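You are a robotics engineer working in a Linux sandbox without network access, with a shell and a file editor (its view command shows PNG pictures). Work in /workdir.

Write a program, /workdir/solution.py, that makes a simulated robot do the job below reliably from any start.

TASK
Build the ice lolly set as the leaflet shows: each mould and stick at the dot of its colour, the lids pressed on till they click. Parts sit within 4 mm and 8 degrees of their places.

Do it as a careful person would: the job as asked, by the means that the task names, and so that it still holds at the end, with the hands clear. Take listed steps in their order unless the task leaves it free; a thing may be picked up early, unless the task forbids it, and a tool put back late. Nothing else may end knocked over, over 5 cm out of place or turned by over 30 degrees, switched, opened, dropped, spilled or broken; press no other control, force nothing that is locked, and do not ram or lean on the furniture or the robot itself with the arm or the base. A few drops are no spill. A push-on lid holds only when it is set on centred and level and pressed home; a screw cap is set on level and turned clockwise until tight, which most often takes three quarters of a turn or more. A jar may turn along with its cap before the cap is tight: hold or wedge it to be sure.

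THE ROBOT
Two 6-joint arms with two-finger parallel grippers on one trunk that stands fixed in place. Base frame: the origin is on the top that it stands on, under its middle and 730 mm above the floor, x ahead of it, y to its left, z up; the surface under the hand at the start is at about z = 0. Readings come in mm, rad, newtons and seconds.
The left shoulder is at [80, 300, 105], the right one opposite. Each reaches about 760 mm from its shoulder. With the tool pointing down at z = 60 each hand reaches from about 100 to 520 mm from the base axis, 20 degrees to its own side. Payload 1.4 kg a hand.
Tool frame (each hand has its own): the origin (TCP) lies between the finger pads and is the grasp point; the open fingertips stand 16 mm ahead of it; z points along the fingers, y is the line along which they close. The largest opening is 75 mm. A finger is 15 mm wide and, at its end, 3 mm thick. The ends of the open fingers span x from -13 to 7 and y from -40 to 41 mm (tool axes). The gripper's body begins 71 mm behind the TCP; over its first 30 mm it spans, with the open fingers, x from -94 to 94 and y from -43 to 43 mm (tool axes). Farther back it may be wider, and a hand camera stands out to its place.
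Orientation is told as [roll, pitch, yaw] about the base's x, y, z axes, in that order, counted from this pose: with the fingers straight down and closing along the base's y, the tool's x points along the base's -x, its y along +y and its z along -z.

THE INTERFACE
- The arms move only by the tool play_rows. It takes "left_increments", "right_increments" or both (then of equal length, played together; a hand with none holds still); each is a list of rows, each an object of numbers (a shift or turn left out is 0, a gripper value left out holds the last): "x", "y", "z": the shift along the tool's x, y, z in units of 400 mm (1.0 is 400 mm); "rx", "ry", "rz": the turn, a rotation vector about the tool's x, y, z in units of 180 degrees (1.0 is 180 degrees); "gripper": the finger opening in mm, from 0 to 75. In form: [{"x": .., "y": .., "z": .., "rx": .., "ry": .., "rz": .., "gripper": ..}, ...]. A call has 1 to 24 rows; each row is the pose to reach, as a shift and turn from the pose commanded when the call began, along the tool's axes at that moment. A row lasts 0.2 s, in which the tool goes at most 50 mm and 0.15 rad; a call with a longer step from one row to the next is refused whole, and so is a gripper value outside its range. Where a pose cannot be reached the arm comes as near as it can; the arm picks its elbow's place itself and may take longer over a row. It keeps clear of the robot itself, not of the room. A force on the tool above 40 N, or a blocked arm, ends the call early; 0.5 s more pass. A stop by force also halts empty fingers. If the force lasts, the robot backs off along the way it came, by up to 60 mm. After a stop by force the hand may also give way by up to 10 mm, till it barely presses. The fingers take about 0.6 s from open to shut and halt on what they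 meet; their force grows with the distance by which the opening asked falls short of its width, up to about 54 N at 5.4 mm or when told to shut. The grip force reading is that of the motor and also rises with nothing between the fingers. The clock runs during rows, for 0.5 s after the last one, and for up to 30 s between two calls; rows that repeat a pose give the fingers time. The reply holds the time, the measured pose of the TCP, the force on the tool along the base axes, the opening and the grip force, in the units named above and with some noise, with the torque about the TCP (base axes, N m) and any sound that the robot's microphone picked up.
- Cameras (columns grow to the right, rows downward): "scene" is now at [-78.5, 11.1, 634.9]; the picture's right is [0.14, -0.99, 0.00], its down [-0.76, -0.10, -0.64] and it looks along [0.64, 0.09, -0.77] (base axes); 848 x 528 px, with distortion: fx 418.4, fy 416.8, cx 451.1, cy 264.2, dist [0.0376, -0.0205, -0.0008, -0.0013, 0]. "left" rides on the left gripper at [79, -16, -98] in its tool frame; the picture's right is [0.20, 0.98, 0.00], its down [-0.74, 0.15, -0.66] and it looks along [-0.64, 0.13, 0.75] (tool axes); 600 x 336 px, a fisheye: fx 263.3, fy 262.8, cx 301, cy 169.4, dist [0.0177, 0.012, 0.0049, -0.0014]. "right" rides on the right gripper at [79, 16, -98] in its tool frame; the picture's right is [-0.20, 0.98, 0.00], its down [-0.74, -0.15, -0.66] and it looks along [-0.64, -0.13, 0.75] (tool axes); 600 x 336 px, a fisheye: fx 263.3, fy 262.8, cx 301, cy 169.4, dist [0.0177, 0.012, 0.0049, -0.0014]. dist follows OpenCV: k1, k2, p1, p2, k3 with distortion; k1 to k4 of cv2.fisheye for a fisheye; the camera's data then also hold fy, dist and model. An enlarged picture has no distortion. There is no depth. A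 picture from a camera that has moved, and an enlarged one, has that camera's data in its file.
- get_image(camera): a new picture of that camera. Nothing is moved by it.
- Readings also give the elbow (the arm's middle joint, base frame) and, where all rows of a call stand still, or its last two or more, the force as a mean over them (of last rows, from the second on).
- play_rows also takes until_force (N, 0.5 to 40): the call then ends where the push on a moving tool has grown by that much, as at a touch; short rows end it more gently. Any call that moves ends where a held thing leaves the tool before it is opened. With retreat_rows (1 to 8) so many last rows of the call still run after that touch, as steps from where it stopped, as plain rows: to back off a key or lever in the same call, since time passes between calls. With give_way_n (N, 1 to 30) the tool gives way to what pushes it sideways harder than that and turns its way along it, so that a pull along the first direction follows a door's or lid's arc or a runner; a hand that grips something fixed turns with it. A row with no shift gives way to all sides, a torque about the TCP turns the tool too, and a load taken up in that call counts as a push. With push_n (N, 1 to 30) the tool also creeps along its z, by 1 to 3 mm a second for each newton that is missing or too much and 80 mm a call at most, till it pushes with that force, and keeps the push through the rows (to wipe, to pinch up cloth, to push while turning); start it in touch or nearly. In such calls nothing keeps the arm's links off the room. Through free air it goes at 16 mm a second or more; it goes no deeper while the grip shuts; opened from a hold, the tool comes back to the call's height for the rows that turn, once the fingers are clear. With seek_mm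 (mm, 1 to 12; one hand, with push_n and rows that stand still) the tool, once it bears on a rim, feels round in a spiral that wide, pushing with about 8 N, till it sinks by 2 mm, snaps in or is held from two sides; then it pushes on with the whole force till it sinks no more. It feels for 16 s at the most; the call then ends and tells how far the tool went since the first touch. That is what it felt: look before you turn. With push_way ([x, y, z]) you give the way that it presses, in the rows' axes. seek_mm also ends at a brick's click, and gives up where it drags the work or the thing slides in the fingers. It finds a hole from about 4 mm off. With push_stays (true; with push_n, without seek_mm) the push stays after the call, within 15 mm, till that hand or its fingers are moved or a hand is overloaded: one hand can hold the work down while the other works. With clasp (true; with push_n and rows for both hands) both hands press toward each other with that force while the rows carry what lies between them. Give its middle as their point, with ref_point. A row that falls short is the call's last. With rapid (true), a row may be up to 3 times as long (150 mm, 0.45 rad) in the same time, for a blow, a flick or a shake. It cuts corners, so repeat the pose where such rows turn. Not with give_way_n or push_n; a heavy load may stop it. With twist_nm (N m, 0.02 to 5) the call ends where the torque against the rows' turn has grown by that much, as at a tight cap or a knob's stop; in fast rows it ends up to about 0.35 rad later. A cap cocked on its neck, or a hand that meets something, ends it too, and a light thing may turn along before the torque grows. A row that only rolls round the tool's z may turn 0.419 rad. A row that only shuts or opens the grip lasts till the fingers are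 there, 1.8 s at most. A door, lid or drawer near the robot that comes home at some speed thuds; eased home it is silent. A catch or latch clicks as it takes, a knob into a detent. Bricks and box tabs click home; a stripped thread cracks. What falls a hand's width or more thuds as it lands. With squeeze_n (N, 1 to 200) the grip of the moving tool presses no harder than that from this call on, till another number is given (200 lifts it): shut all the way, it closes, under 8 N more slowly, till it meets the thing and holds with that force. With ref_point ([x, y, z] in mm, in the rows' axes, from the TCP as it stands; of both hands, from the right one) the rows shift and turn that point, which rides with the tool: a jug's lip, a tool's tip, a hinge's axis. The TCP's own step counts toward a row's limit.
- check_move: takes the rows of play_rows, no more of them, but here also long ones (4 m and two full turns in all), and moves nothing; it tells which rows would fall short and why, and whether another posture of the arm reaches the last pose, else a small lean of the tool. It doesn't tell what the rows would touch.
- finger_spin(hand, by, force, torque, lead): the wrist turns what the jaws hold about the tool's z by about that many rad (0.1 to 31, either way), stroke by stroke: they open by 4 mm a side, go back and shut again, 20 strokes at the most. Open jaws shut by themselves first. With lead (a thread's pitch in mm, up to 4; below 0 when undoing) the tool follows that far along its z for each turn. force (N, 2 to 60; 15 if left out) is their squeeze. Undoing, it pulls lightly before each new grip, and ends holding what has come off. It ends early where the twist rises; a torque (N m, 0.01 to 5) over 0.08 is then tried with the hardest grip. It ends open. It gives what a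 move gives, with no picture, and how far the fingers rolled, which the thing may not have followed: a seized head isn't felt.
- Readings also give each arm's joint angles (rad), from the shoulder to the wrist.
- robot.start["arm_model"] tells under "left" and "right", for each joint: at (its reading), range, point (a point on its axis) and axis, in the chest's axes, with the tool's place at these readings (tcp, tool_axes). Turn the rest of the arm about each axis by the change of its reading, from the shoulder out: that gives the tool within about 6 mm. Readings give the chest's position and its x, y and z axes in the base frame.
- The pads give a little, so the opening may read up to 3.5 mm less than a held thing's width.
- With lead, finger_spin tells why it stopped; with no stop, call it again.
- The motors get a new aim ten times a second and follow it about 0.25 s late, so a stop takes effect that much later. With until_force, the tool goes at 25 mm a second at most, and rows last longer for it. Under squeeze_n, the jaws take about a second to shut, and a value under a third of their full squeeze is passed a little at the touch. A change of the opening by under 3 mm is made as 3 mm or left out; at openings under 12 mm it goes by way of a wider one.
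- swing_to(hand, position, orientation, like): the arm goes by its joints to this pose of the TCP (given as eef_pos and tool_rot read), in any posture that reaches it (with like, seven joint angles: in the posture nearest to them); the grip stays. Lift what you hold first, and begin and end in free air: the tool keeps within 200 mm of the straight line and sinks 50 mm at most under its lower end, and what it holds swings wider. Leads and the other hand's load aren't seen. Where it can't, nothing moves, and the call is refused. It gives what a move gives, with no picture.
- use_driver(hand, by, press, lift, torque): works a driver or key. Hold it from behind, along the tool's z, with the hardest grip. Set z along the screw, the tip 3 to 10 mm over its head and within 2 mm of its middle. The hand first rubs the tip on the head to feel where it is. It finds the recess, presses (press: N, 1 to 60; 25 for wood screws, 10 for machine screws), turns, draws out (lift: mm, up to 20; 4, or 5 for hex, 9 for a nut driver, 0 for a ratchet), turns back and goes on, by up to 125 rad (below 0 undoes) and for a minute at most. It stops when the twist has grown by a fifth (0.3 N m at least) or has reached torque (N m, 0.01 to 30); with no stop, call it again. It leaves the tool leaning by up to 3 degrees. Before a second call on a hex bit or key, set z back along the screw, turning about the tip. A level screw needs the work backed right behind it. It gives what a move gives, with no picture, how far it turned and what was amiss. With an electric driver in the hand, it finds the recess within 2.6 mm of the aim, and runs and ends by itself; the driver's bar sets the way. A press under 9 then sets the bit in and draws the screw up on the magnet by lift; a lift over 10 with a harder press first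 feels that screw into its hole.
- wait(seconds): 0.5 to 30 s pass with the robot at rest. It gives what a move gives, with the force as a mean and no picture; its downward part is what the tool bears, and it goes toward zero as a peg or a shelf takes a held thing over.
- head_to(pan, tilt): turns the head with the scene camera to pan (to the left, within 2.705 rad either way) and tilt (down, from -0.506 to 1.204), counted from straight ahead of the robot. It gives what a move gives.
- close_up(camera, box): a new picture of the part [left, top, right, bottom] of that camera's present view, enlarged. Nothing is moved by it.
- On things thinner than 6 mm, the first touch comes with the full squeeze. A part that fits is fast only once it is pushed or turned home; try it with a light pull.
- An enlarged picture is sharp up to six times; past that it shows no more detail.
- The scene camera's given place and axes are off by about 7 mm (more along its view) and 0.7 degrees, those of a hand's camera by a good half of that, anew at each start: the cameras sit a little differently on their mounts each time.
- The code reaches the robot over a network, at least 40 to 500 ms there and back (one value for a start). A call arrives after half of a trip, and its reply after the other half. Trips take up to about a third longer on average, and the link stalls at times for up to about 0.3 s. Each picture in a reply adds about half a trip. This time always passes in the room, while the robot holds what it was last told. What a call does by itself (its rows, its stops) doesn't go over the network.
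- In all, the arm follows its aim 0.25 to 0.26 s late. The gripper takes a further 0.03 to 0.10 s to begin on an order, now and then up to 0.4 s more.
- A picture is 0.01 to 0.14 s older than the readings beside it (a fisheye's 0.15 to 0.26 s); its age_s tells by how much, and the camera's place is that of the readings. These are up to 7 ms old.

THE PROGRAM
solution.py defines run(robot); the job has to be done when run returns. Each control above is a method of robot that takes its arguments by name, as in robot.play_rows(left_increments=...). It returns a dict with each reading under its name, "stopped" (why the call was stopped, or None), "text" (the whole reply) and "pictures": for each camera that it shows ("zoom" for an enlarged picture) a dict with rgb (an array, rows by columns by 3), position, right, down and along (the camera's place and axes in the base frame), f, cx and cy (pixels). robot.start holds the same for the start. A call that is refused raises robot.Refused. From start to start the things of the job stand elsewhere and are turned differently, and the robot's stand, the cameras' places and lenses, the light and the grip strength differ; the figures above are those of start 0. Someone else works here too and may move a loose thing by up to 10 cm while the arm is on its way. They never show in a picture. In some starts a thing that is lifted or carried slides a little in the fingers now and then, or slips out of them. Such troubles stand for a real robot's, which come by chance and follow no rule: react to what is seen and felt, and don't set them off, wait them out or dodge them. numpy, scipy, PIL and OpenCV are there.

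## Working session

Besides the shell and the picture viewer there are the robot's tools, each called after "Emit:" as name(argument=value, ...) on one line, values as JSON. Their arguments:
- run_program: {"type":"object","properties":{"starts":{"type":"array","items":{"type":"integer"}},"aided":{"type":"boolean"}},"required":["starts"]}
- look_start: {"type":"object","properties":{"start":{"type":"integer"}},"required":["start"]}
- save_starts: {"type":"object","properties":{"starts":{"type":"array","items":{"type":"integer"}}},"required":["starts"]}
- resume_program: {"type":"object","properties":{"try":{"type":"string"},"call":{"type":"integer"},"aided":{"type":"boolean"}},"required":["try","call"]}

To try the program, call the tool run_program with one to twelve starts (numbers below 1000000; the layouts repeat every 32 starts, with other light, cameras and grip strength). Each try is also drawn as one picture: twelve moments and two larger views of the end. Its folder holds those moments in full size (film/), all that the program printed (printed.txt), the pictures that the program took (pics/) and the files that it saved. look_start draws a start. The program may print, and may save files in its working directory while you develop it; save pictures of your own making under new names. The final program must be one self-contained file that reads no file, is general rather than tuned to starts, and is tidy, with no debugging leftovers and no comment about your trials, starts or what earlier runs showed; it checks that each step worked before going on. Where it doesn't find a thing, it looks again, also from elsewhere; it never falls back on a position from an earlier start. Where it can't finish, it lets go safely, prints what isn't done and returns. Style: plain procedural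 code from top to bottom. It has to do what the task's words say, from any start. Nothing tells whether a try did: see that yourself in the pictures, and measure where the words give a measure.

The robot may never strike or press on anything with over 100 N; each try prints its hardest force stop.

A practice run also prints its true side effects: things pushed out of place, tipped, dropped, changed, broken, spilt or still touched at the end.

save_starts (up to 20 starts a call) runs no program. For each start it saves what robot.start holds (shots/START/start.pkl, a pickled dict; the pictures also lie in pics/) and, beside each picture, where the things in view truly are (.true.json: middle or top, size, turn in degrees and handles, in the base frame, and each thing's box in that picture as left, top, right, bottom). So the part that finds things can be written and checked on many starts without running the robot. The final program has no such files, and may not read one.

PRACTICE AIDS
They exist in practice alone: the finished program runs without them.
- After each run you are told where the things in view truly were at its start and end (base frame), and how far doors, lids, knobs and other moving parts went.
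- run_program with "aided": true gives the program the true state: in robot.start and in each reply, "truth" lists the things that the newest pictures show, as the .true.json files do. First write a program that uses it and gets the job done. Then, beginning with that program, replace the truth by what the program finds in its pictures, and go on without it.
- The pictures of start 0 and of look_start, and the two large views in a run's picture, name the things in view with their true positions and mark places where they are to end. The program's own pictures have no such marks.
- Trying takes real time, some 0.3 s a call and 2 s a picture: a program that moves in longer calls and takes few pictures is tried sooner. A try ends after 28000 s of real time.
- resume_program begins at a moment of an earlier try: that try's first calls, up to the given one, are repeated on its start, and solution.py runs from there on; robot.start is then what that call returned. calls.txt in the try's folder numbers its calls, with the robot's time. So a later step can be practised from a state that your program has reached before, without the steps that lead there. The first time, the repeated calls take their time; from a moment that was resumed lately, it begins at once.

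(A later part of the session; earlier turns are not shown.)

```bash
cd /workdir; cat src/p1*.py src/p2*.py src/p3*.py
```

```text
"""Builds the ice lolly set: end frames, deck, moulds, lids, sticks and filler, in the leaflet's order.

Every thing has a small shape model whose edges are fitted to the pictures. The stand's base also
serves to calibrate the scene camera and both arms. Lengths are in mm, angles in rad, and a pose is
a 4 x 4 matrix in the robot's base frame.
"""
from contextlib import suppress
from itertools import product
from types import SimpleNamespace as Record

import cv2
import numpy as np
from numpy.linalg import inv, norm
from scipy.optimize import least_squares

# ---------------------------------------------------------------- poses

DEG = np.pi / 180
X, Y, Z = np.eye(3)


def pose(place=(0, 0, 0), turn=(0, 0, 0)):
    """The pose at this place, turned by this rotation vector."""
    out = np.eye(4)
    out[:3, :3] = cv2.Rodrigues(np.array(turn, float))[0]
    out[:3, 3] = place
    return out


def spin(axis, angle):
    """The turn about an axis; for many angles, many turns."""
    cross = np.zeros((4, 4))
    cross[:3, :3] = np.cross(np.eye(3), axis)
    angle = np.asarray(angle, float)[..., None, None]
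    return np.eye(4) + np.sin(angle) * cross + (1 - np.cos(angle)) * (cross @ cross)


def slide(axis, distance):
    """The shift along an axis; for many distances, many shifts."""
    return np.eye(4) + np.asarray(distance, float)[..., None, None] * (pose(axis) - np.eye(4))


def raised(T, height):
    return slide(Z, height) @ T


def turn_of(T):
    """The rotation vector of a pose."""
    return cv2.Rodrigues(np.ascontiguousarray(T[:3, :3]))[0].ravel()


def carry(T, points):
    return np.asarray(points, float) @ T[:3, :3].T + T[:3, 3]


def placed(T, balls):
    """Balls (x, y, z, radius) carried to a pose, or to each of many."""
    places = balls[:, :3] @ np.swapaxes(T[..., :3, :3], -1, -2) + T[..., None, :3, 3]
    return np.concatenate([places, np.broadcast_to(balls[:, 3:], places.shape[:-1] + (1,))], -1)


def unit(v):
    return v / (norm(v, axis=-1, keepdims=True) + 1e-12)


def nudge(frame, step):
    """The motion that shifts and turns by the six numbers of step, along the axes of frame."""
    return frame @ pose(step[:3], step[3:]) @ inv(frame)


def offset(frame, motion):
    """The six numbers of a motion along the axes of frame: the inverse of nudge."""
    local = inv(frame) @ motion @ frame
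    return np.r_[local[:3, 3], turn_of(local)]


def blend(A, B, share):
    """The pose at this share of the straight way from A to B."""
    out = A @ pose(turn=turn_of(inv(A) @ B) * share)
    out[:3, 3] = A[:3, 3] + (B[:3, 3] - A[:3, 3]) * share
    return out


def gap_between(A, B):
    """Distance and angle between two poses."""
    return norm(A[:3, 3] - B[:3, 3]), norm(turn_of(inv(A) @ B))


def heading(v):
    return np.arctan2(v[..., 1], v[..., 0])


def spread(shift, rise, tilt, yaw):
    """How far a pose may be off: sideways and up in mm, in tilt and yaw in degrees."""
    return np.array([shift, shift, rise, tilt * DEG, tilt * DEG, yaw * DEG])


# ---------------------------------------------------------------- shapes

def oblong(z, width, length, radius=0.0, at=(0, 0), steps=3):
    """A level ring of points: a rectangle with rounded corners."""
    points = []
    for k, (sx, sy) in enumerate([(1, 1), (-1, 1), (-1, -1), (1, -1)]):
        for a in (k + np.arange(steps + 1) / max(steps, 1)) * np.pi / 2:
            points.append([at[0] + sx * (width / 2 - radius) + radius * np.cos(a),
                           at[1] + sy * (length / 2 - radius) + radius * np.sin(a), z])
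    return np.array(points)


def square(z, width, length, at=(0, 0)):
    return oblong(z, width, length, 0, at, 0)


def circle(z, diameter, at=(0, 0), count=24):
    a = np.arange(count) * 2 * np.pi / count
    return np.stack([at[0] + diameter / 2 * np.cos(a), at[1] + diameter / 2 * np.sin(a), np.full(count, z)], 1)


def loft(rings, first=-Z, last=Z, caps=(True, True)):
    """A skin over rings, as edges (both ends, normals to the left and right) and triangles.

    first and last are the normals of the faces that adjoin the first and the last ring.
    """
    here = np.array(rings, float)
    onward = np.roll(here, -1, 1)
    count = here.shape[1]
    sides = unit(np.cross(onward[1:] - here[:-1], here[1:] - onward[:-1]))
    normals = np.concatenate([np.tile(first, (1, count, 1)), sides, np.tile(last, (1, count, 1))])
    edges = [np.stack([here, onward, normals[1:], normals[:-1]], 2),
             np.stack([here[:-1], here[1:], np.roll(sides, 1, 1), sides], 2)]
    faces = [np.stack([here[:-1], onward[:-1], onward[1:]], 2), np.stack([here[:-1], onward[1:], here[1:]], 2)]
    for capped, ring in zip(caps, (here[0][::-1], here[-1])):
        if capped:
            faces.append(np.stack([np.tile(ring[0], (count - 2, 1)), ring[1:-1], ring[2:]], 1))
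    return np.concatenate([e.reshape(-1, 4, 3) for e in edges]), np.concatenate([f.reshape(-1, 3, 3) for f in faces])


def boss(rings):
    """A hollow wall that stands on a level face."""
    return loft(rings, first=Z, caps=(False, False))


def block(low, high, width, length, x=0, y=0):
    return loft([square(low, width, length, (x, y)), square(high, width, length, (x, y))])


def filling(box):
    """A block that hides what lies behind it, but has no edges to look for."""
    edges, faces = block(*box)
    return edges[:0], faces


def balls_in(middle, half):
    """Balls (x, y, z, radius) that fill a box."""
    radius = half.min()
    counts = np.ceil(2 * (half - radius) / max(1.6 * radius, 9)).astype(int) + 1
    grid = np.meshgrid(*[np.linspace(radius - h, h - radius, min(n, 24)) for h, n in zip(half, counts)])
    return np.c_[np.stack(grid, -1).reshape(-1, 3) + middle, np.full(grid[0].size, max(radius, 1.3 * radius - 3.6))]


def shape(boxes, solids=None, trims=()):
    """Boxes (low, high, width, length, x, y) to keep clear of, and the skins that pictures show.

    The solids make the silhouette; the trims add detail to them.
    """
    solids = solids or [filling(box) for box in boxes]
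    boxes = np.array([(tuple(box) + (0, 0))[:6] for box in boxes], float)
    middles, halves = np.c_[boxes[:, 4:], boxes[:, :2].mean(1)], np.c_[boxes[:, 2:4], boxes[:, 1] - boxes[:, 0]] / 2
    edges, faces = (np.concatenate(column) for column in zip(*solids, *trims))
    lumps = [np.unique(skin[1].reshape(-1, 3), axis=0) for skin in solids]
    low, high = (middles - halves).min(0), (middles + halves).max(0)
    return Record(edges=edges, faces=faces, lumps=lumps, corners=np.concatenate(lumps), middle=(low + high) / 2,
                  half=(high - low) / 2, radius=norm(high - low) / 2, box_middles=middles, box_halves=halves,
                  balls=np.concatenate([balls_in(*box) for box in zip(middles, halves)]))


SEATS = [-100, -60, -20, 20, 60]     # along the base: the five moulds' rims, with the dots before them
SOCKETS = [-132, 132]
FILLER_SEAT = 102
DOT_ROW, PLATE, SHOULDER = -33, 12, 50
TRAY, RAILS, HOLDER, HOLDER_PITCH = 9, 21, 35, 54


def base_shape():
    arc = np.linspace(0.05, np.pi / 2, 4)
    edge = [(2.8 * (1 - np.cos(a)), 2.8 * np.sin(a)) for a in arc]
    edge += [(PLATE - z, r) for z, r in edge[::-1]]
    rim = [(PLATE, 25.7, 42.1, 3.6), (18, 25.7, 42.1, 3.6), (18, 23.5, 39.8, 2), (16, 19.6, 36, 0.5),
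           (PLATE, 19.6, 36, 0.5)]
    socket = [(PLATE, 16.7, 64.7, 4.5), (26, 16.7, 64.7, 4.5), (26, 11.5, 59.5, 1.5), (24.5, 8.55, 56.55, 0.3),
              (PLATE, 8.55, 56.55, 0.3)]
    return shape([(0, PLATE, 296, 90), (PLATE, 18, 186, 42, -20, 0)] + [(PLATE, 26, 17, 65, x, 0) for x in SOCKETS],
                 [loft([oblong(z, 290.4 + 2 * r, 84.4 + 2 * r, r) for z, r in edge])],
                 [boss([oblong(*ring, (x, 0), 2) for ring in profile])
                  for profile, places in ((rim, SEATS), (socket, SOCKETS)) for x in places])


def deck_shape():
    holes = sorted([(x, 23.4, 41.5) for x in SEATS] + [(x, 9.5, 25.4) for x in SOCKETS] + [(FILLER_SEAT, 17.2, 17.2)])
    ends = [-143] + [x + side * width / 2 for x, width, _ in holes for side in (-1, 1)] + [143]
    boxes = [(0, 6, b - a, 56, (a + b) / 2, 0) for a, b in zip(ends[::2], ends[1::2])]
    boxes += [(0, 6, width, 28 - length / 2, x, side * (14 + length / 4))
              for x, width, length in holes for side in (-1, 1)]
    walls = [loft([square(z, width, length, (x, 0)) for z in (6, 0)], Z, -Z, (False, False))
             for x, width, length in holes]
    return shape(boxes, trims=walls + [loft([square(z, 286, 56) for z in (0, 6)], caps=(False, False))])


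def rounded(*rings):
    return loft([oblong(*ring) for ring in rings])


def turned(*rings):
    return loft([circle(*ring) for ring in rings])


SHAPES = {
    "base": base_shape(),
    "deck": deck_shape(),
    "frame": shape([(0, SHOULDER, 8, 56), (SHOULDER, 68, 8, 24)],
                   [block(0, SHOULDER, 8, 56),
                    loft([square(SHOULDER, 8, 24), square(65, 8, 24), square(68, 4.2, 20.2)], Z, caps=(False, True))]),
    "mould": shape([(0, 20, 19, 36), (20, 75, 22, 40)],
                   [rounded((0, 16, 33, 4), (44, 22, 40, 4.7), (75, 22, 40, 4.7), (75, 17.5, 35.5, 2.8),
                            (40, 17.5, 35.5, 2.8))]),
    "lid": shape([(0, 6, 17, 35), (6, 15, 28, 48)],
                 [rounded((6, 28, 48, 5), (15, 28, 48, 5), (15, 8, 16, 0.3), (13, 4.6, 12.6, 0.2), (6.5, 4.6, 12.6, 0.2)),
                  rounded((5.5, 4.6, 12.6, 0.2), (0, 4.6, 12.6, 0.2), (0, 15, 33, 2), (2, 17, 35, 2.5), (6, 17, 35, 2.5))]),
    "stick": shape([(0, 60, 4, 12), (60, 98, 10, 24)],
                   [rounded((0, 2, 6, 0.9), (5, 3.9, 12, 1.1), (60, 3.9, 12, 1.1)),
                    rounded((60, 10, 22, 3), (67, 10, 24, 3), (90, 10, 24, 3), (98, 8, 18, 3))]),
    "filler": shape([(0, 34, 16, 16), (34, 46, 28, 28), (46, 64, 38, 24), (46, 64, 24, 38)],
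                    [turned((0, 12.4), (12, 16), (34, 16)),
                     turned((34, 24), (52, 38), (64, 38), (64, 34), (52, 34), (38, 20))]),
    "dot": shape([(0, 0.1, 12, 12)], [loft([circle(0, 12, count=12)])]),
    # The tray of the sticks and moulds, from the middle stick's foot, and that of the deck, from the deck's.
    "stick tray": shape([(-TRAY, 0, 270, 220, 0, -5)]
                        + [(0, HOLDER, 11.5, 19.5, HOLDER_PITCH * k, 0) for k in range(-2, 3)]
                        + [(0, 12, 27, 44, HOLDER_PITCH * k, 74) for k in range(-2, 3)],
                        [rounded(*[(z, *size, (HOLDER_PITCH * k, y), 2) for z in (0, height)]) for k in range(-2, 3)
                         for size, y, height in (((11, 19, 3), 0, 35.5), ((27, 44, 4), 74, 12))]),
    "deck tray": shape([(-21, -12, 270, 180, 0, -50), (-12, 0, 10, 66, -76, 0), (-12, 0, 10, 66, 76, 0),
                        (-12, -2, 14.5, 64, 30, -96), (-12, -2, 14.5, 64, 95, -96), (-12, 15, 27, 27, -66, -97)]),
    "leaflet": shape([(0, 303, 80, 424, 40, 0)], [block(0, 300, 2, 420, 1, 0)]),
    "wall": shape([(0, 1500, 200, 3000, 100, 0)]),
    "table": shape([(-100, 0, 3000, 3000)]),
    "trunk": shape([(0, 30, 110, 110), (0, 800, 70, 70, -20, 0), (0, 150, 100, 100, 60, 300), (0, 150, 100, 100, 60, -300)]),
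}


def thing(kind, colour=None, T=None):
    return Record(kind=kind, colour=colour, shape=SHAPES[kind], T=T, sunk=-1, seat=None, shifts=0, match=0, seen=0, support=0)


def middle_of(item):
    return carry(item.T, item.shape.middle)


def corners_of(item):
    return carry(item.T, item.shape.corners)


# For each kind of part, in the leaflet's order: the ways it can rest and which of them are steady, the
# turns that leave it looking the same, the level of its foot in the stand, how deep it goes into its
# seat and into a holder, the kind that it is set into, and where it can be held (place, line of the
# fingers, width), the best first.
UPRIGHT, HALF_TURN, UPSIDE_DOWN = np.eye(4), spin(Z, np.pi), spin(Y, np.pi)
ON_FACE, ON_EDGE = spin(Y, np.pi / 2), spin(X, np.pi / 2)
KINDS = {
    "frame": Record(rests=[UPRIGHT, ON_FACE, ON_EDGE], steady=[0, 1], same=[UPRIGHT, HALF_TURN],
                    level=PLATE, depth=14, sunk=10, host=None,
                    holds=[((0, 0, 58), Y, 24), ((0, 0, 57), X, 8), ((0, 0, 42), Y, 56), ((0, 0, 42), X, 8),
                           ((0, 0, 14), Y, 56), ((0, 0, 14), X, 8)]),
    "deck": Record(rests=[UPRIGHT, ON_EDGE], steady=[0], same=[UPRIGHT, pose((0, 0, 6), X * np.pi)],
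                   level=PLATE + SHOULDER, depth=18, sunk=-1, host="frame",
                   holds=[((0, 0, 3), X, 16.6), ((0, 0, 3), Y, 56), ((-50, 0, 3), Y, 56), ((50, 0, 3), Y, 56)]),
    "mould": Record(rests=[UPRIGHT, spin(Y, 87 * DEG), spin(X, 86 * DEG), UPSIDE_DOWN], steady=[0, 1, 2, 3],
                    same=[UPRIGHT, HALF_TURN], level=PLATE, depth=56, sunk=12, host="deck",
                    holds=[((0, 0, z), line, min(width, foot + z / 7)) for z in (68, 57, 46, 35, 24, 13)
                           for line, width, foot in ((Y, 40, 33), (X, 22, 16))]),
    "lid": Record(rests=[UPRIGHT, UPSIDE_DOWN, ON_FACE], steady=[0, 1], same=[UPRIGHT, HALF_TURN],
                  level=81, depth=6, sunk=-1, host="mould",
                  holds=[((0, 0, 10.5), Y, 48), ((0, 0, 10.5), X, 28), ((0, 0, 7.5), Z, 15)]),
    "stick": Record(rests=[UPRIGHT, spin(Y, 87.5 * DEG), spin(X, 85 * DEG)], steady=[1], same=[UPRIGHT, HALF_TURN],
                    level=36, depth=60, sunk=38, host="lid",
                    holds=[((0, 0, 81), Y, 24), ((0, 0, 81), X, 10), ((0, 0, 42), Y, 12), ((0, 0, 42), X, 4)]),
    "filler": Record(rests=[UPRIGHT, spin(Y, 77 * DEG), UPSIDE_DOWN], steady=[1, 2],
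                     same=list(spin(Z, np.arange(18) * 20 * DEG)), level=34, depth=34, sunk=-1, host="deck",
                     holds=[((0, 0, z), spin(Z, a)[:3, 0], width) for z, width in ((58, 38), (23, 16))
                            for a in np.arange(6) * 30 * DEG]),
}


# ---------------------------------------------------------------- the arms

SIDE = {"left": 1, "right": -1}
FINGERS_DOWN = spin(Y, np.pi)
# Joints here: shoulder yaw, shoulder pitch, elbow, wrist pitch, wrist swing, wrist roll.
JOINT_AXES = np.array([Z, Y, Y, Y, X, Z])
JOINT_PLACES = [pose((60, 0, 105)), pose((20, 0, 0)), pose((0, 0, 264), -Y * np.pi / 2),
                pose((245, 0, 60), -Y * np.pi / 2), pose((0, 0, -74)), pose()]
TOOL_PLACE = pose((-44, 0, -166.3), Y * np.pi)
JOINT_LOW = np.array([-2.0, -1.2, 0.45, -1.535, -1.4, -2.059])
JOINT_HIGH = np.array([2.0, 2.059, 2.7, 1.535, 1.4, 2.059])
STIFFNESS = np.array([80, 80, 80, 10, 10, 10.0])                  # N m a rad
PLAY = np.array([0.14, 0.03, 0.02, 0.04, 0.08, 0.05]) * DEG       # how far a link trails its motor
SAG = np.array([0, 0.05, 0.05, 0.35, 0.5, 0]) * DEG               # its bend for each N m of weight
FRICTION = np.array([0.25, 0.2, 0.15, 0.44, 0.5, 0.36]) * DEG     # how far a motor trails its command,
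DRAG = np.array([0, 0.072, 0.068, 0.1, 0.1, 0]) * DEG             # and how much farther for each N m of weight
GUARDED = np.array([(-47, 0, -48, 85), (87, 0, -111, 38), (0, 0, 0, 25.0)])     # balls round the hand
LINK_MASSES = [(1, 1.2, (0, 0, 132)), (2, 1.0, (130, 0, 55)), (3, 0.45, (20, 0, -60)), (4, 0.4, (0, 0, -20)),
               (5, 0.6, (0, 0, -80))]


def link_poses(q, hand):
    """The poses of the six links and of the tool; q may hold many postures."""
    T, links = pose(Y * 300 * SIDE[hand]), []
    for k in range(6):
        T = T @ JOINT_PLACES[k] @ spin(JOINT_AXES[k], q[..., k])
        links.append(T)
    return np.stack(links + [T @ TOOL_PLACE], -3)


def tool_pose(q, hand):
    return link_poses(q, hand)[..., 6, :, :]


def joints_for(T, hand):
    """The joint angles that put the tool at T; out of reach, the elbow's lies beyond its range."""
    wrist = T @ inv(TOOL_PLACE)
    place = wrist[..., :3, 3] - JOINT_PLACES[0][:3, 3] - Y * 300 * SIDE[hand]
    yaw = heading(place)
    M = spin(Z, -yaw) @ wrist
    pitch = np.arctan2(M[..., 0, 2], M[..., 2, 2])
    out, up = norm(place[..., :2], axis=-1) - 20 + 74 * np.sin(pitch), place[..., 2] + 74 * np.cos(pitch)
    forearm = np.hypot(245, 60)
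    cosine = (out ** 2 + up ** 2 - 264 ** 2 - forearm ** 2) / (2 * 264 * forearm)
    bend = np.arccos(np.clip(cosine, -1, 1))
    shoulder = np.arctan2(out, up) - np.arctan2(forearm * np.sin(bend), 264 + forearm * np.cos(bend))
    elbow = bend + np.arctan2(60, 245) - np.maximum(cosine - 1, 0)
    return np.stack([yaw, shoulder, elbow, (pitch - shoulder - elbow) % (2 * np.pi) - np.pi,
                     np.arcsin(np.clip(-M[..., 1, 2], -1, 1)), np.arctan2(M[..., 1, 0], M[..., 1, 1])], -1)


def joint_room(q):
    """How far the joints are from their nearest end."""
    return np.minimum(q - JOINT_LOW, JOINT_HIGH - q).min(-1)


def body_room(q):
    """How far the hand is from where the robot halts it, short of its own shoulder and upper arm, or the wrist from
    the shoulder's upright axis, beyond which the arm turns over."""
    links = link_poses(q, "left")
    gaps = [(inv(links[..., 0, :, :]) @ links[..., 5, :, :])[..., 0, 3] - 10]
    for k, low, high, radius in ((0, -105, -26, 66), (1, 0, 264, 30)):
        balls = placed(inv(links[..., k, :, :]) @ links[..., 6, :, :], GUARDED)
        balls[..., 2] -= np.clip(balls[..., 2], low, high)
        gaps.append((norm(balls[..., :3], axis=-1) - balls[..., 3] - radius).min(-1))
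    return np.min(gaps, 0)


def room_at(q):
    """How far the arm can go on from this posture, in rad."""
    return np.minimum(joint_room(q), body_room(q) / 150)


def joint_torques(links, point, force):
    """The torques (N m) that a force at a point gives about the six joints."""
    axes = np.einsum("jab,jb->ja", links[:6, :3, :3], JOINT_AXES)
    return (np.cross(point - links[:6, :3, 3], force) * axes).sum(1) / 1000


def weight_torques(q, hand):
    links = link_poses(q, hand)
    return sum(joint_torques(links, carry(links[k], at), -9.81 * mass * Z) * (np.arange(6) <= k)
               for k, mass, at in LINK_MASSES)


def sag_at(q, hand):
    return SAG * weight_torques(q, hand)


def link_angles(arm, T):
    """The angles at which the links truly stand when the tool is at T."""
    return joints_for(inv(arm.fix) @ T, arm.hand)


def motor_angles(arm, angles):
    """The readings at which the links stand at these angles, apart from the joints' play."""
    return angles - arm.zero - sag_at(angles, arm.hand)


def note_tool(arm, read):
    """Takes in a reading of the tool's pose, and works out where the arm truly is."""
    q = joints_for(read, arm.hand)
    arm.trail = np.clip(arm.trail - (q - arm.q), -PLAY, PLAY)
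    arm.q = q
    arm.angles = q + arm.zero + arm.trail + sag_at(q, arm.hand)
    arm.T = arm.fix @ tool_pose(arm.angles, arm.hand)
    if arm.held is not None:
        arm.held.T = arm.T @ arm.grasp


def read_tool(reply, hand):
    roll, pitch, yaw = reply[hand + "_tool_rot"]
    return pose(reply[hand + "_eef_pos"], Z * yaw) @ spin(Y, pitch) @ spin(X, roll) @ FINGERS_DOWN


def camera_pose(picture):
    u, _, v = np.linalg.svd(np.array([picture["right"], picture["down"], picture["along"]]).T)
    out = pose(picture["position"])
    out[:3, :3] = u @ v
    return out


def new_arm(start, hand):
    read = read_tool(start, hand)
    q, mount = joints_for(read, hand), inv(read) @ camera_pose(start["pictures"][hand])
    return Record(hand=hand, q=q, angles=q, command=q, T=read, opening=start[hand + "_opening"], zero=np.zeros(6),
                  trail=np.zeros(6), bias=np.zeros(6), stand=np.eye(4), fix=np.eye(4), told_mount=mount, mount=mount,
                  doubt=30, astray=False, held=None, grasp=None, width=0)


def leaning(place, yaw, tilt):
    """The tool at a place, its fingers leaning by tilt toward the heading yaw, the camera behind."""
    return pose(place, Z * yaw) @ spin(Y, -tilt) @ FINGERS_DOWN


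def finger_shape(side):
    """A wedge whose pad lies at y = 0. Its sections: z, how far back it reaches along x, its thickness."""
    sections = [(-70, -96, 26), (-50, -96, 24), (-40, -66, 19), (-26, -46, 13), (-12, -31, 7), (-3, -22, 5),
                (5, -14, 4), (11, -8, 3.5), (16, -3, 3)]
    boxes = [(low[0], high[0], 7 - (low[1] + high[1]) / 2, low[2], 3.5 + (low[1] + high[1]) / 4, side * low[2] / 2)
             for low, high in zip(sections, sections[1:])]
    rings = [square(z, 9 - back, thick + 1, ((7 + back) / 2, side * thick / 2)) for z, back, thick in sections]
    return shape(boxes, [loft(rings)])


for _side in (1, -1):
    SHAPES["finger", _side] = finger_shape(_side)
    SHAPES["palm", _side] = shape([(-89, -63, 102, 86, -44, 0), (-109, -85, 24, 32, -82, 0), (-200, -88, 60, 60, -43, 0),
                                   (-126, -110, 100, 16, 30, -10 * _side), (-127, -95, 31, 31, 87, -17 * _side)])
SHAPES["wrist"] = shape([(-106, -40, 130, 64, 34, 0), (-45, 35, 76, 85)])
SHAPES["forearm"] = shape([(20, 100, 300, 80, 120, 0)])
SHAPES["upper arm"] = shape([(0, 300, 66, 86)])


def hand_parts(arm, tool, opening):
    fingers = [thing(("finger", side), T=tool @ slide(Y, side * opening / 2)) for side in (1, -1)]
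    return fingers + [thing(("palm", SIDE[arm.hand]), T=tool)]


def arm_parts(arm, links, opening):
    """The arm's parts as things, from the fingers up; links may hold many postures."""
    limbs = [thing(kind, T=links[..., k, :, :]) for k, kind in ((3, "wrist"), (2, "forearm"), (1, "upper arm"))]
    return hand_parts(arm, links[..., 6, :, :], opening) + limbs


def parts_now(arm):
    return arm_parts(arm, arm.fix @ link_poses(arm.angles, arm.hand), arm.opening)
```

```bash
cd /workdir; cat src/p6*.py; cat src/p7*.py
```

```text
# ---------------------------------------------------------------- keeping clear

def balls_of(item):
    return placed(item.T, item.shape.balls)


def arm_balls(arm, angles, opening, loaded=False):
    links = arm.fix @ link_poses(angles, arm.hand)
    parts = arm_parts(arm, links, opening)[:5]
    if loaded:
        parts.append(thing(arm.held.kind, T=links[..., 6, :, :] @ arm.grasp))
    return np.concatenate([balls_of(part) for part in parts], -2)


def clearance(balls, things, most=40.0):
    """For each set of balls, how near it comes to any of the things."""
    flat = balls.reshape(-1, 4).astype(np.float32)
    gaps = np.full(len(flat), most, np.float32)
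    for item in things:
        M = inv(item.T).astype(np.float32)
        local = flat[:, :3] @ M[:3, :3].T + M[:3, 3]
        outside = np.abs(local - np.float32(item.shape.middle)) - np.float32(item.shape.half)
        near = np.flatnonzero(np.maximum(np.maximum(outside[:, 0], outside[:, 1]), outside[:, 2]) - flat[:, 3] < gaps)
        local, least = local[near].T, gaps[near] + flat[near, 3]
        for middle, half in zip(np.float32(item.shape.box_middles), np.float32(item.shape.box_halves)):
            outside = np.abs(local - middle[:, None]) - half[:, None]
            least = np.minimum(least, norm(np.maximum(outside, 0), axis=0) + np.minimum(outside.max(0), 0))
        gaps[near] = least - flat[near, 3]
    return gaps.reshape(balls.shape[:-1]).min(-1, initial=most)


def other_arm(job, arm):
    return job.arms["left" if arm.hand == "right" else "right"]


def obstacles(job, but=None):
    return job.room + [item for item in everything(job) if item is not but]


# ---------------------------------------------------------------- moving

class Stuck(Exception):
    """A step did not work."""


PARKED = np.array([0, -0.6, 1.25, 1.45, 0, 0])


def take_in(job, reply):
    for hand, arm in job.arms.items():
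        note_tool(arm, read_tool(reply, hand))
        arm.opening = reply[hand + "_opening"]
    job.clicks += "snap" in reply["text"] or "click" in reply["text"]
    job.touching = "leant on" in reply["text"]


def lose_track(job, why):
    """After a stop the robot commands both arms to about where they stand."""
    for arm in job.arms.values():
        arm.command, arm.astray = arm.q, True
    raise Stuck(why)


def swing(job, arm):
    """Rows count from the commanded pose, which a stop leaves unknown. This commands it outright, where that can be done.

    An arm that has turned over is parked instead.
    """
    command = arm.command if joint_room(arm.command) > -0.5 else PARKED
    T = tool_pose(command, arm.hand) @ inv(FINGERS_DOWN)
    turn = np.array([np.arctan2(T[2, 1], T[2, 2]), -np.arcsin(T[2, 0]), heading(T[:3, 0])])
    with suppress(job.robot.Refused):
        take_in(job, job.robot.swing_to(hand=arm.hand, position=T[:3, 3].tolist(), orientation=turn.tolist()))
        arm.command, arm.astray = command, False


def rows_for(arm, commands):
    return [dict(zip(("x", "y", "z", "rx", "ry", "rz"), np.r_[step[:3, 3] / 400, turn_of(step) / np.pi].tolist()))
            for step in inv(tool_pose(arm.command, arm.hand)) @ tool_pose(commands, arm.hand)]


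def allowed(job, arm, T):
    """Whether the robot lets the tool go to this pose, as it keeps clear of itself."""
    rows = rows_for(arm, motor_angles(arm, link_angles(arm, T))[None])
    return "no clear posture" not in job.robot.check_move(**{arm.hand + "_increments": rows})["text"]


def play(job, arm, commands, opening=None, **options):
    """Takes the motors through these angles, a row for each."""
    commands = between(arm, [arm.command, *commands], 40)[1:]
    for part in np.split(commands, range(24, len(commands), 24)):
        rows = rows_for(arm, part)
        if opening is not None:
            rows[0]["gripper"] = float(np.clip(opening, 0, 75))
        try:
            reply = job.robot.play_rows(**{arm.hand + "_increments": rows}, **options)
        except job.robot.Refused as why:
            raise Stuck(f"the {arm.hand} arm refuses: {why}")
        take_in(job, reply)
        if reply["stopped"] or "out of reach" in reply["text"]:
            lose_track(job, f"the {arm.hand} arm was stopped: {reply['stopped'] or 'out of reach'}")
        arm.command = part[-1]


def between(arm, corners, step):
    """Postures from corner to corner, so close that the tool goes about step mm from one to the next."""
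    way = [corners[0]]
    for a, b in zip(corners, corners[1:]):
        tools = tool_pose(np.linspace(a, b, 7), arm.hand)
        length = 6 * (np.array([gap_between(A, B) for A, B in zip(tools, tools[1:])]) * (1, 280)).max()
        way += list(np.linspace(a, b, int(max(length, 150 * np.abs(b - a).max()) / step) + 2)[1:])
    return np.array(way)


def route(job, arm, goal, opening):
    """Postures from the present one to the goal that keep clear of everything, and their clearances."""
    things = obstacles(job, arm.held) + parts_now(other_arm(job, arm))
    ends = np.array([arm.angles, goal])
    up = -np.eye(6)[1] * (tool_pose(ends, arm.hand)[:, 2, 3:] < 340)
    vias = [[]] + [ends + lift * up for lift in (0.1, 0.22, 0.4, 0.6)]
    for _ in range(60):
        lifts, shake = job.random.uniform(0, 0.5, (2, 1)), job.random.normal(0, (0.15, 0.05, 0.15, 0.2, 0.2, 0.2), (2, 6))
        vias.append(ends + lifts * up + shake * job.random.uniform(0.2, 1.5))
    trials = []
    for via in vias:
        way = between(arm, [arm.angles] + [np.clip(q, JOINT_LOW + 0.08, JOINT_HIGH - 0.08) for q in via] + [goal], 11)
        gaps = clearance(arm_balls(arm, way, opening, arm.held is not None), things, 80) - arm.doubt
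        gaps = np.minimum(gaps, body_room(way - arm.zero))
        gone = 2.0 * np.arange(len(way))
        wanted = np.minimum(22, np.minimum(gaps[0] + gone, gaps[-1] + gone[::-1]) - 2)
        trials.append(((wanted - gaps).max(), way, gaps))
        if trials[-1][0] <= 0:
            break
    _, way, gaps = min(trials, key=lambda trial: trial[0])
    if gaps.min() < min(6, gaps[0] - 1.5, gaps[-1] - 1.5):
        raise Stuck(f"the {arm.hand} arm has no free way")
    return way, gaps


def yielding(arm, angles, force):
    """How far the soft joints have to be commanded past this posture to push down with this force."""
    links = arm.fix @ link_poses(angles, arm.hand)
    point = links[6, :3, 3] if arm.held is None else carry(links[6] @ arm.grasp, arm.held.shape.middle)
    return joint_torques(links, point, -Z * force) / STIFFNESS


def drive(job, arm, way, opening=None, force=0):
    """Takes the links through these postures. Each command leads its joint by what the friction will keep back."""
    gone, commands = np.zeros(6), []
    for before, angles in zip([arm.angles, *way], way):
        gone = angles - before + gone * (gone * (angles - before) > 0)
        friction = FRICTION + PLAY + DRAG * np.abs(weight_torques(angles, arm.hand))
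        lead = friction * np.tanh(gone / (0.2 * DEG)) + yielding(arm, angles, force)
        commands.append(motor_angles(arm, angles) + arm.bias + lead)
    if joint_room(np.array(commands)).min() < -0.06:
        raise Stuck(f"the {arm.hand} arm cannot reach that far")
    play(job, arm, np.clip(commands, JOINT_LOW + 0.005, JOINT_HIGH - 0.005), opening)
    if gap_between(arm.T, arm.fix @ tool_pose(way[-1], arm.hand))[0] > 28:
        lose_track(job, f"the {arm.hand} arm is not where it was sent")
    if np.abs(way[-1] - arm.angles).max() < 0.7 * DEG:
        arm.bias = np.clip(arm.bias + 0.2 * (way[-1] - arm.angles), -0.4 * DEG, 0.4 * DEG)


def travel(job, arm, goal, opening=None):
    """Goes to a posture through free air, slowly where it comes near to things."""
    if arm.astray:
        swing(job, arm)
    arm.fix = arm.stand
    way, gaps = route(job, arm, goal, max(arm.opening, opening or 0))
    kept = [k for k in range(1, len(way)) if k % 3 == 0 or gaps[max(k - 2, 0):k + 3].min() < 25 or k >= len(way) - 2]
    drive(job, arm, way[kept], opening)
    check_hold(arm)


def park(job, arm):
    if np.abs(arm.angles - PARKED).max() > 0.15:
        travel(job, arm, PARKED)


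def park_both(job):
    for arm in job.arms.values():
        park(job, arm)


def reach(job, arm, T, step=10, force=0):
    """Goes straight to a pose nearby, bearing down with this force."""
    distance, angle = gap_between(arm.T, T)
    count = int(max(distance / step, angle / 0.06)) + 1
    drive(job, arm, link_angles(arm, np.array([blend(arm.T, T, (k + 1) / count) for k in range(count)])), force=force)


def settle(job, arm, T, within=0.7, tries=4):
    """Reaches till the fingers, or the foot of what they hold, are there. Gives what is left to go."""
    point = np.zeros(3) if arm.held is None else arm.grasp[:3, 3]
    for _ in range(tries):
        reach(job, arm, T)
        if job.touching:
            raise Stuck(f"the {arm.hand} arm touches something")
        left = carry(T, point) - carry(arm.T, point)
        if norm(left * (1, 1, 0.4)) < within and gap_between(arm.T, T)[1] < within * DEG:
            break
    return left


def set_fingers(job, arm, opening, squeeze=200):
    play(job, arm, [arm.command] * 2, opening, squeeze_n=squeeze)


def lost_hold(arm):
    return arm.held is not None and arm.opening < min(3, arm.width - 3)


def check_hold(arm):
    if lost_hold(arm):
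        raise Stuck(f"the {arm.held.colour} {arm.held.kind} has left the fingers")


# ---------------------------------------------------------------- calibrating an arm

def viewpoints(job, arm, points, count):
    """Postures, unlike one another, from which the hand's camera sees most of the points past the fingers."""
    yaw, tilt, swing, across, down, far = job.random.uniform((-2.4, -0.4, -0.5, -0.6, -0.45, 170),
                                                             (2.4, 0.6, 0.5, 0.6, 0.4, 340), (20000, 6)).T
    tools = spin(Z, yaw) @ spin(Y, -tilt) @ spin(X, swing) @ FINGERS_DOWN
    cameras = tools @ arm.mount @ spin(Y, across) @ spin(X, -down)
    tools[:, :3, 3] = points.mean(0) - cameras[:, :3, 3] - far[:, None] * cameras[:, :3, 2]
    angles = link_angles(arm, tools)
    view = wide_view(job, arm.hand)
    uv = project(view, (inv(tools @ arm.mount) @ np.c_[points, np.ones(len(points))].T)[:, :3].transpose(0, 2, 1))
    fingers = cv2.dilate(covered(view, parts_now(arm)[:3], view.image.shape[:2]), np.ones((15, 15)))
    shown = in_picture(view, uv, 25) & (np.abs(uv[..., 0] - view.lens["cx"]) < 230)
    shown[shown] = fingers[tuple(np.int32(uv[shown]).T[::-1])] == 0
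    angles = angles[(room_at(angles) > 0.12) & (np.abs(angles[:, 4]) < 0.7) & (shown.mean(1) > 0.85)][:500]
    angles = angles[clearance(arm_balls(arm, angles, arm.opening), obstacles(job), 80) > 50]
    chosen = [np.median(angles, 0)] if len(angles) else []
    for _ in range(min(count, len(angles))):
        apart = norm((angles[:, None] - chosen) * (3, 2, 2, 1.5, 1.5, 1), axis=2).min(1)
        chosen.append(angles[apart.argmin() if len(chosen) == 1 else apart.argmax()])
    return chosen[1:]


def fit_arm(job, arm, sightings):
    """The joints' zeros, the camera's mount and the arm's stand that explain where its camera was seen to be."""
    doubt = np.r_[np.full(6, 0.04), spread(3, 3, 0.35, 0.35), spread(1.5, 0.5, 0.1, 0.35)]

    def misfit(x):
        arm.zero, arm.mount, arm.stand = x[:6], arm.told_mount @ pose(x[6:9], x[9:12]), nudge(job.base.T, x[12:])
        cameras = [arm.stand @ tool_pose(angles + arm.zero, arm.hand) @ arm.mount for angles, _ in sightings]
        offs = [offset(job.base.T, seen @ inv(camera)) for (_, seen), camera in zip(sightings, cameras)]
        return np.r_[(offs / spread(0.5, 0.5, 0.25, 0.15)).ravel(), x / doubt]

    misfit(least_squares(misfit, np.zeros(18), x_scale=doubt, loss="soft_l1", f_scale=2).x)
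    arm.fix = arm.stand
    note_tool(arm, tool_pose(arm.q, arm.hand))


def calibrate(job, arm):
    """Looks at the base from several sides to learn where the camera and fingers truly are; says whether it could."""
    dots, sightings, arm.doubt = dots_on(job.base, job.dots), [], 30
    points = np.vstack([carry(job.base.T, square(PLATE, 270, 70))] + [dot.T[:3, 3] for dot in dots])
    set_fingers(job, arm, 15)
    for angles in viewpoints(job, arm, points, 14):
        travel(job, arm, angles)
        take_in(job, job.robot.wait(seconds=0.5))
        view = wide_view(job, arm.hand)
        seen = base_by_dots(job, view)
        if seen is None:
            continue
        view.T = job.base.T @ inv(seen) @ view.T
        fit([view], [job.base] + dots, [freedom([view], job.base.T, spread(8, 15, 3, 3))], everything(job),
            (6, 4, 3, 2, 1.5, 1, 0.7, 0.5))
        if job.base.match > 0.55:
            sightings.append((arm.angles - arm.zero, view.T))
            fit_arm(job, arm, sightings)
            arm.doubt = max(0, 24 - 6 * len(sightings))
        if len(sightings) == 8:
            break
    park(job, arm)
    return len(sightings) >= 5


# ---------------------------------------------------------------- planning

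STANDOFF, SPARE = 45, 12      # how far off the fingers wait, and how much wider than a part they open
# A grip: the tool's pose in the part's axes and the width that it holds; the same as the fingers come to the part.
GRIP = [("tool", float, (4, 4)), ("width", float), ("coming", float, (4, 4)), ("opening", float), ("cost", float)]


def seated(job, kind, x=None):
    return [item for item in job.parts if item.kind == kind and item.seat is not None and x in (None, item.seat)]


def hosts_of(job, kind, x):
    return seated(job, KINDS[kind].host, x if kind in ("lid", "stick") else None)


def drawn_pose(job, kind, x):
    """Where the leaflet shows a part of this kind, x along the base."""
    return job.base.T @ pose((x, 0, KINDS[kind].level))


def seat_pose(job, kind, x):
    """As drawn, but over the mouth of what takes the part, which has some play of its own."""
    shifts = []
    for host in hosts_of(job, kind, x):
        mouth = Z * host.shape.half[2] * (1 if host.kind == "deck" else 2)
        shifts.append(carry(host.T, mouth) - carry(drawn_pose(job, host.kind, host.seat), mouth))
    return pose(np.mean(shifts or [np.zeros(3)], 0) * (1, 1, 0)) @ drawn_pose(job, kind, x)


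def grips_of(job, kind, count=2000, skew=0.0):
    """Ways to hold a part, drawn by lot. Where the fingers come askew, it turns into line as they shut."""
    grips, holds = np.recarray(count, GRIP), KINDS[kind].holds
    rank = job.random.integers(len(holds), size=count)
    places, lines, grips.width = (np.array(column, float)[rank] for column in zip(*holds))
    y = lines * job.random.choice((-1, 1), (count, 1))
    z = unit(np.cross(y, np.where(np.abs(y[:, 2:]) < 0.9, Z, X)))
    frames = np.tile(UPRIGHT, (count, 1, 1))
    frames[:, :3] = np.stack([np.cross(y, z), y, z, places], 2)
    pitch, short = job.random.uniform((-np.pi, 2), (np.pi, 13), (count, 2)).T
    roll, yaw = job.random.uniform(-skew, skew, (2, count)) * job.random.integers(2, size=(2, count))
    tools, askew = spin(Y, pitch) @ slide(X, 2) @ slide(Z, -short), np.hypot(roll, yaw)
    grips.tool, grips.coming = frames @ tools, frames @ spin(Z, yaw) @ spin(X, roll) @ tools
    grips.opening = np.minimum(grips.width / np.cos(askew) + 20 * np.tan(askew) + SPARE, 75)
    grips.cost = 0.6 * rank / len(holds) + 0.02 * short + 0.15 * np.maximum(short - 10, 0) + (askew / (13 * DEG)) ** 2
    if kind == "stick":     # held by its flat faces, it has no give and binds easily
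        grips.cost += 3 * (grips.width < 11)
    if kind == "lid":       # held by its long sides, it tips easily
        grips.cost += 0.8 * (grips.width < 40)
    return grips


def gap_cost(gaps):
    return np.where(gaps > 0.5, 2 * np.exp(-np.maximum(gaps, 0) / 5), np.inf)


def above(arm, T, height, straight=0):
    """The tool this far over T. Higher than straight, it leans outward as far as the wrist needs."""
    T = raised(T, height)
    for _ in range(4 if height > straight else 0):
        q = link_angles(arm, T) - arm.zero
        lean = 0.7 * np.clip(q[..., 3] - JOINT_HIGH[3] + 0.1, 0, 0.1)
        T[..., :3, :3] = (spin(Z, q[..., 0]) @ spin(Y, -lean) @ spin(Z, -q[..., 0]) @ T)[..., :3, :3]
    return T


def awkwardness(arm, tools, openings, depth, things, item=None, margin=0):
    """For each pose, how tight it is for the joints and among things to come down to it, the last depth mm straight."""
    costs = np.full(len(tools), np.inf)
    things = things + [thing("upper arm", T=link_poses(PARKED, hand)[1]) for hand in SIDE if hand != arm.hand]
    reached = np.flatnonzero((joint_room(link_angles(arm, tools) - arm.zero) > 0.04) & (tools[:, 2, 2] < 0))
    for some in np.array_split(reached, len(reached) // 400 + 1):
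        ways = link_angles(arm, np.stack([above(arm, tools[some], height, depth)
                                          for height in sorted({0, 14, 30, STANDOFF, depth})], 1))
        room, stretch = room_at(ways - arm.zero).min(1), np.maximum(1.1 - ways[..., 2].min(1), 0)
        costs[some] = np.where(room > 0.04 + 0.01 * margin, 0.08 / np.maximum(room, 0.04), np.inf)
        costs[some] += 0.3 * ways[:, 0, 4] ** 2 + 5 * stretch ** 2
        for heights in (slice(1), slice(1, None)):
            ways, some = ways[np.isfinite(costs[some])], some[np.isfinite(costs[some])]
            balls = arm_balls(arm, ways[:, heights], openings[some, None])
            gaps = clearance(balls, things, 25).min(1)
            if item is not None:
                gaps = np.minimum(gaps, 4 * clearance(balls, [item], 9).min(1) - 2)
            costs[some] += gap_cost(gaps - margin) / balls.shape[1]
    return costs


def lift_for(job, item):
    """How far the item has to go straight up to be free."""
    others = [other for other in everything(job) if other is not item and other.kind != "leaflet"]
    free = [height for height in (8, 18, 42) if clearance(balls_of(thing(item.kind, T=raised(item.T, height))), others) > 2]
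    return min(free, default=KINDS[item.kind].depth + 12)


def best_few(costs, count):
    order = np.argsort(costs)[:count]
    return order[np.isfinite(costs[order])]


def picks_for(job, arm, item, grips):
    """Those of the grips with which the arm can pick the item up, the easiest first."""
    tools, stretch = item.T @ grips.coming, norm(middle_of(item)[:2] - (60, 300 * SIDE[arm.hand])) / 560
    grips.cost += awkwardness(arm, tools, grips.opening, lift_for(job, item), obstacles(job, item), item)
    grips.cost += stretch ** 4 + 0.5 * (1 + tools[:, 2, 2]) + job.random.uniform(0, 0.5, len(grips)) * job.failures
    return grips[best_few(grips.cost, 1000)]


def seat_costs(job, arm, item, x, grips, margin=1.5):
    """For each grip, the cost of seating the part with it, and the pose of the part that is best for that."""
    goals = seat_pose(job, item.kind, x) @ KINDS[item.kind].same
    costs = np.array([awkwardness(arm, goal @ grips.tool, grips.width + 9, KINDS[item.kind].depth + 20,
                                  obstacles(job, item), thing(item.kind, T=goal), margin) for goal in goals])
    # With the fingers too steep or too flat, the wrist gives way under a push.
    tilts = np.arccos(np.clip(-(goals[:, None] @ grips.tool)[..., 2, 2], -1, 1))
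    costs += (6 if item.kind == "lid" else 1) * (tilts - 15 * DEG) ** 2
    return costs.min(0), goals[costs.argmin(0)]


def meeting(job, item, giver, taker, given, taken):
    """The cost and the part's pose for passing it in mid air from one grip to another."""
    count = 3000
    poses = (spin(Z, job.random.uniform(-np.pi, np.pi, count)) @ spin(Y, np.arccos(job.random.uniform(-1, 1, count)))
             @ spin(Z, job.random.uniform(-np.pi, np.pi, count)))
    poses[:, :3, 3] = job.random.uniform((280, -60, 190), (420, 60, 300), (count, 3)) - poses[:, :3, :3] @ item.shape.middle
    ways = [link_angles(arm, poses[:, None] @ grip.tool @ slide(Z, [0, -STANDOFF]))
            for arm, grip in ((giver, given), (taker, taken))]
    room = np.minimum(room_at(ways[0]), room_at(ways[1])).min(1)
    costs = np.where(room > 0.1, 0.15 / np.maximum(room, 0.1) + poses[:, 2, 3] / 400, np.inf)
    for k in np.argsort(costs)[:10]:
        if np.isfinite(costs[k]):
            balls = [arm_balls(arm, way[k], 60) for arm, way in zip((giver, taker), ways)]
            apart = [clearance(one[0], arm_parts(arm, arm.fix @ link_poses(way[k, 0], arm.hand), 60)[3:])
                     for one, arm, way in zip(balls, (taker, giver), ways[::-1])]
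            if min(apart + [clearance(one, obstacles(job, item)).min() for one in balls]) > 30:
                return costs[k], poses[k]
    return np.inf, None


def plan_passing(job, item, x, giver, firsts):
    """Plans for passing the item from one of these grips to the other hand, which seats it."""
    taker, seconds, pairs = other_arm(job, giver), grips_of(job, item.kind), []
    seconds.cost += seat_costs(job, taker, item, x, seconds)[0]
    seconds = seconds[best_few(seconds.cost, 100)]
    balls = [balls_of(part) for part in hand_parts(taker, seconds.tool, seconds.opening)]
    for first in firsts:
        hand = hand_parts(giver, first.tool, first.width + SPARE)
        gaps = np.minimum(clearance(np.concatenate(balls, -2), hand), clearance(balls[2], hand) - 15)
        costs = first.cost + seconds.cost + 2 * gap_cost((gaps - 3) / 2)
        pairs += [(costs[k], first, seconds[k]) for k in best_few(costs, 2)]
    plans = []
    for cost, first, second in sorted(pairs, key=lambda pair: pair[0])[:40]:
        more, T = meeting(job, item, giver, taker, first, second)
        if T is not None:
            plans.append(Record(cost=cost + more, item=item, x=x, arm=giver, grip=first, meeting=T, second=second))
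        if len(plans) == 4:
            break
    return plans


def cheapest(plans):
    return min(plans, key=lambda plan: plan.cost, default=Record(cost=np.inf))


def plan_for(job, item, x, thorough):
    """The cheapest way to bring the item to its seat: by one hand or, if thorough, also by both or by way of the table."""
    plans = []
    for count, skew in [(2000, 0), (40000, 24 * DEG)][:1 + thorough]:
        for arm in job.arms.values():
            picks = picks_for(job, arm, item, grips_of(job, item.kind, count, skew * (not in_holder(item))))
            costs = picks.cost + seat_costs(job, arm, item, x, picks)[0]
            options = [(costs[k], picks[k], x) for k in best_few(costs, 1)]
            if thorough and len(picks):
                options.append((picks[0].cost + 6.5 + 3 * item.shifts, picks[0], None))
                plans += plan_passing(job, item, x, arm, picks[:100])
            plans += [Record(cost=cost, item=item, x=goal, arm=arm, grip=grip, meeting=None) for cost, grip, goal in options]
        if cheapest(plans).cost < 6:
            break
    return cheapest(plans)


def empty_holders(job):
    """The poses in which a stick would stand in the holders that are free."""
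    poses = [tray.T @ slide(X, HOLDER_PITCH * k) for tray in stick_trays(job) for k in range(-2, 3)]
    return [T for T in poses if not any(in_holder(item) and gap_between(item.T, T)[0] < 20 for item in job.parts)]


def plan_by_holder(job, item, x, arm, grips):
    """The cheapest plan for standing a stick in an empty holder, where a new grip can take it on to its seat."""
    lying, plans = item.T, []
    for T in empty_holders(job) if item.kind == "stick" else ():
        item.T = T
        onward = min(plan_for(job, item, x, False).cost, 7) + item.shifts
        for goal in T @ KINDS["stick"].same:
            costs = grips.cost + awkwardness(arm, goal @ grips.tool, grips.width + 9, HOLDER + 20, obstacles(job, item), item)
            plans += [Record(cost=costs[k] / 2 + onward, item=item, x=None, arm=arm, grip=grips[k], meeting=None, holder=goal)
                      for k in best_few(costs, 1)]
    item.T = lying
    return cheapest(plans)


def plan_dragging(job, item, count=10000):
    """Plans for drawing the item over the table, under the shut fingers, to where it is easy to pick up."""
    yaw, tilt, swing, way, far = job.random.uniform((-np.pi, -0.9, -0.6, -np.pi, 30), (np.pi, 0.9, 0.6, np.pi, 120), (count, 5)).T
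    tools = spin(Z, yaw) @ spin(Y, tilt) @ spin(X, swing) @ FINGERS_DOWN
    tips = placed(tools, np.c_[square(16, 10, 6, (2, 0)), np.zeros(4)])[..., :3]
    tools[:, :3, 3] = np.r_[middle_of(item)[:2], corners_of(item)[:, 2].max()] - tips[np.arange(count), tips[..., 2].argmin(1)]
    shifts = np.array([spin(Z, way) @ slide(X, share * far) @ spin(Z, -way) for share in (0, 0.25, 0.5, 0.75, 1)])
    things, lying, plans = obstacles(job, item), item.T, []
    free = clearance(placed(raised(shifts @ lying, 4), item.shape.balls), things)
    wedged = (item.kind == "lid") & (np.abs(tools[:, :3, 1] @ lying[:3, 0]) > 0.55)     # along its slot, they would stick in it
    for arm in job.arms.values():
        costs, ends = np.where((free[1:].min(0) > min(free[0, 0], 2)) & ~wedged, -far / 100, np.inf), shifts[-1] @ lying
        for shift in shifts[::2]:
            some = np.isfinite(costs)
            costs[some] += awkwardness(arm, shift[some] @ tools[some], np.zeros(some.sum()), 8, things) / 3
        for k in [k for k in best_few(costs, 40) if allowed(job, arm, raised(tools[k], -15))][:10]:
            item.T = ends[k]
            after = min(picks_for(job, one, item, grips_of(job, item.kind)).cost.min(initial=8) for one in job.arms.values())
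            plans.append(Record(cost=7 + (costs[k] + after) / 2, item=item, arm=arm, touch=inv(lying) @ tools[k],
                                shift=shifts[-1, k]))
        item.T = lying
    return plans


def choose(job, seats):
    """The plan for the first of the seats that is easy to fill, else for the easiest."""
    wanted = [(item, x) for kind, colour, x in seats for item in loose_parts(job) if (item.kind, item.colour) == (kind, colour)]
    plans = []
    for thorough in (False, True):
        for item, x in wanted:
            plans.append(plan_for(job, item, x, thorough))
            if in_holder(item) and plans[-1].cost > 4:
                plans += [plan_by_holder(job, item, x, arm, picks_for(job, arm, item, grips_of(job, "stick", 6000)))
                          for arm in job.arms.values()]
            if cheapest(plans).cost < (7 if thorough else 4):
                return cheapest(plans)
    if wanted and cheapest(plans).cost > 12.5 - job.failures:
        park_both(job)
        plans += plan_dragging(job, wanted[job.failures % len(wanted)][0])
    if cheapest(plans).cost == np.inf:
        raise Stuck(f"no {seats[0][0]} can be taken hold of")
    return cheapest(plans)
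```

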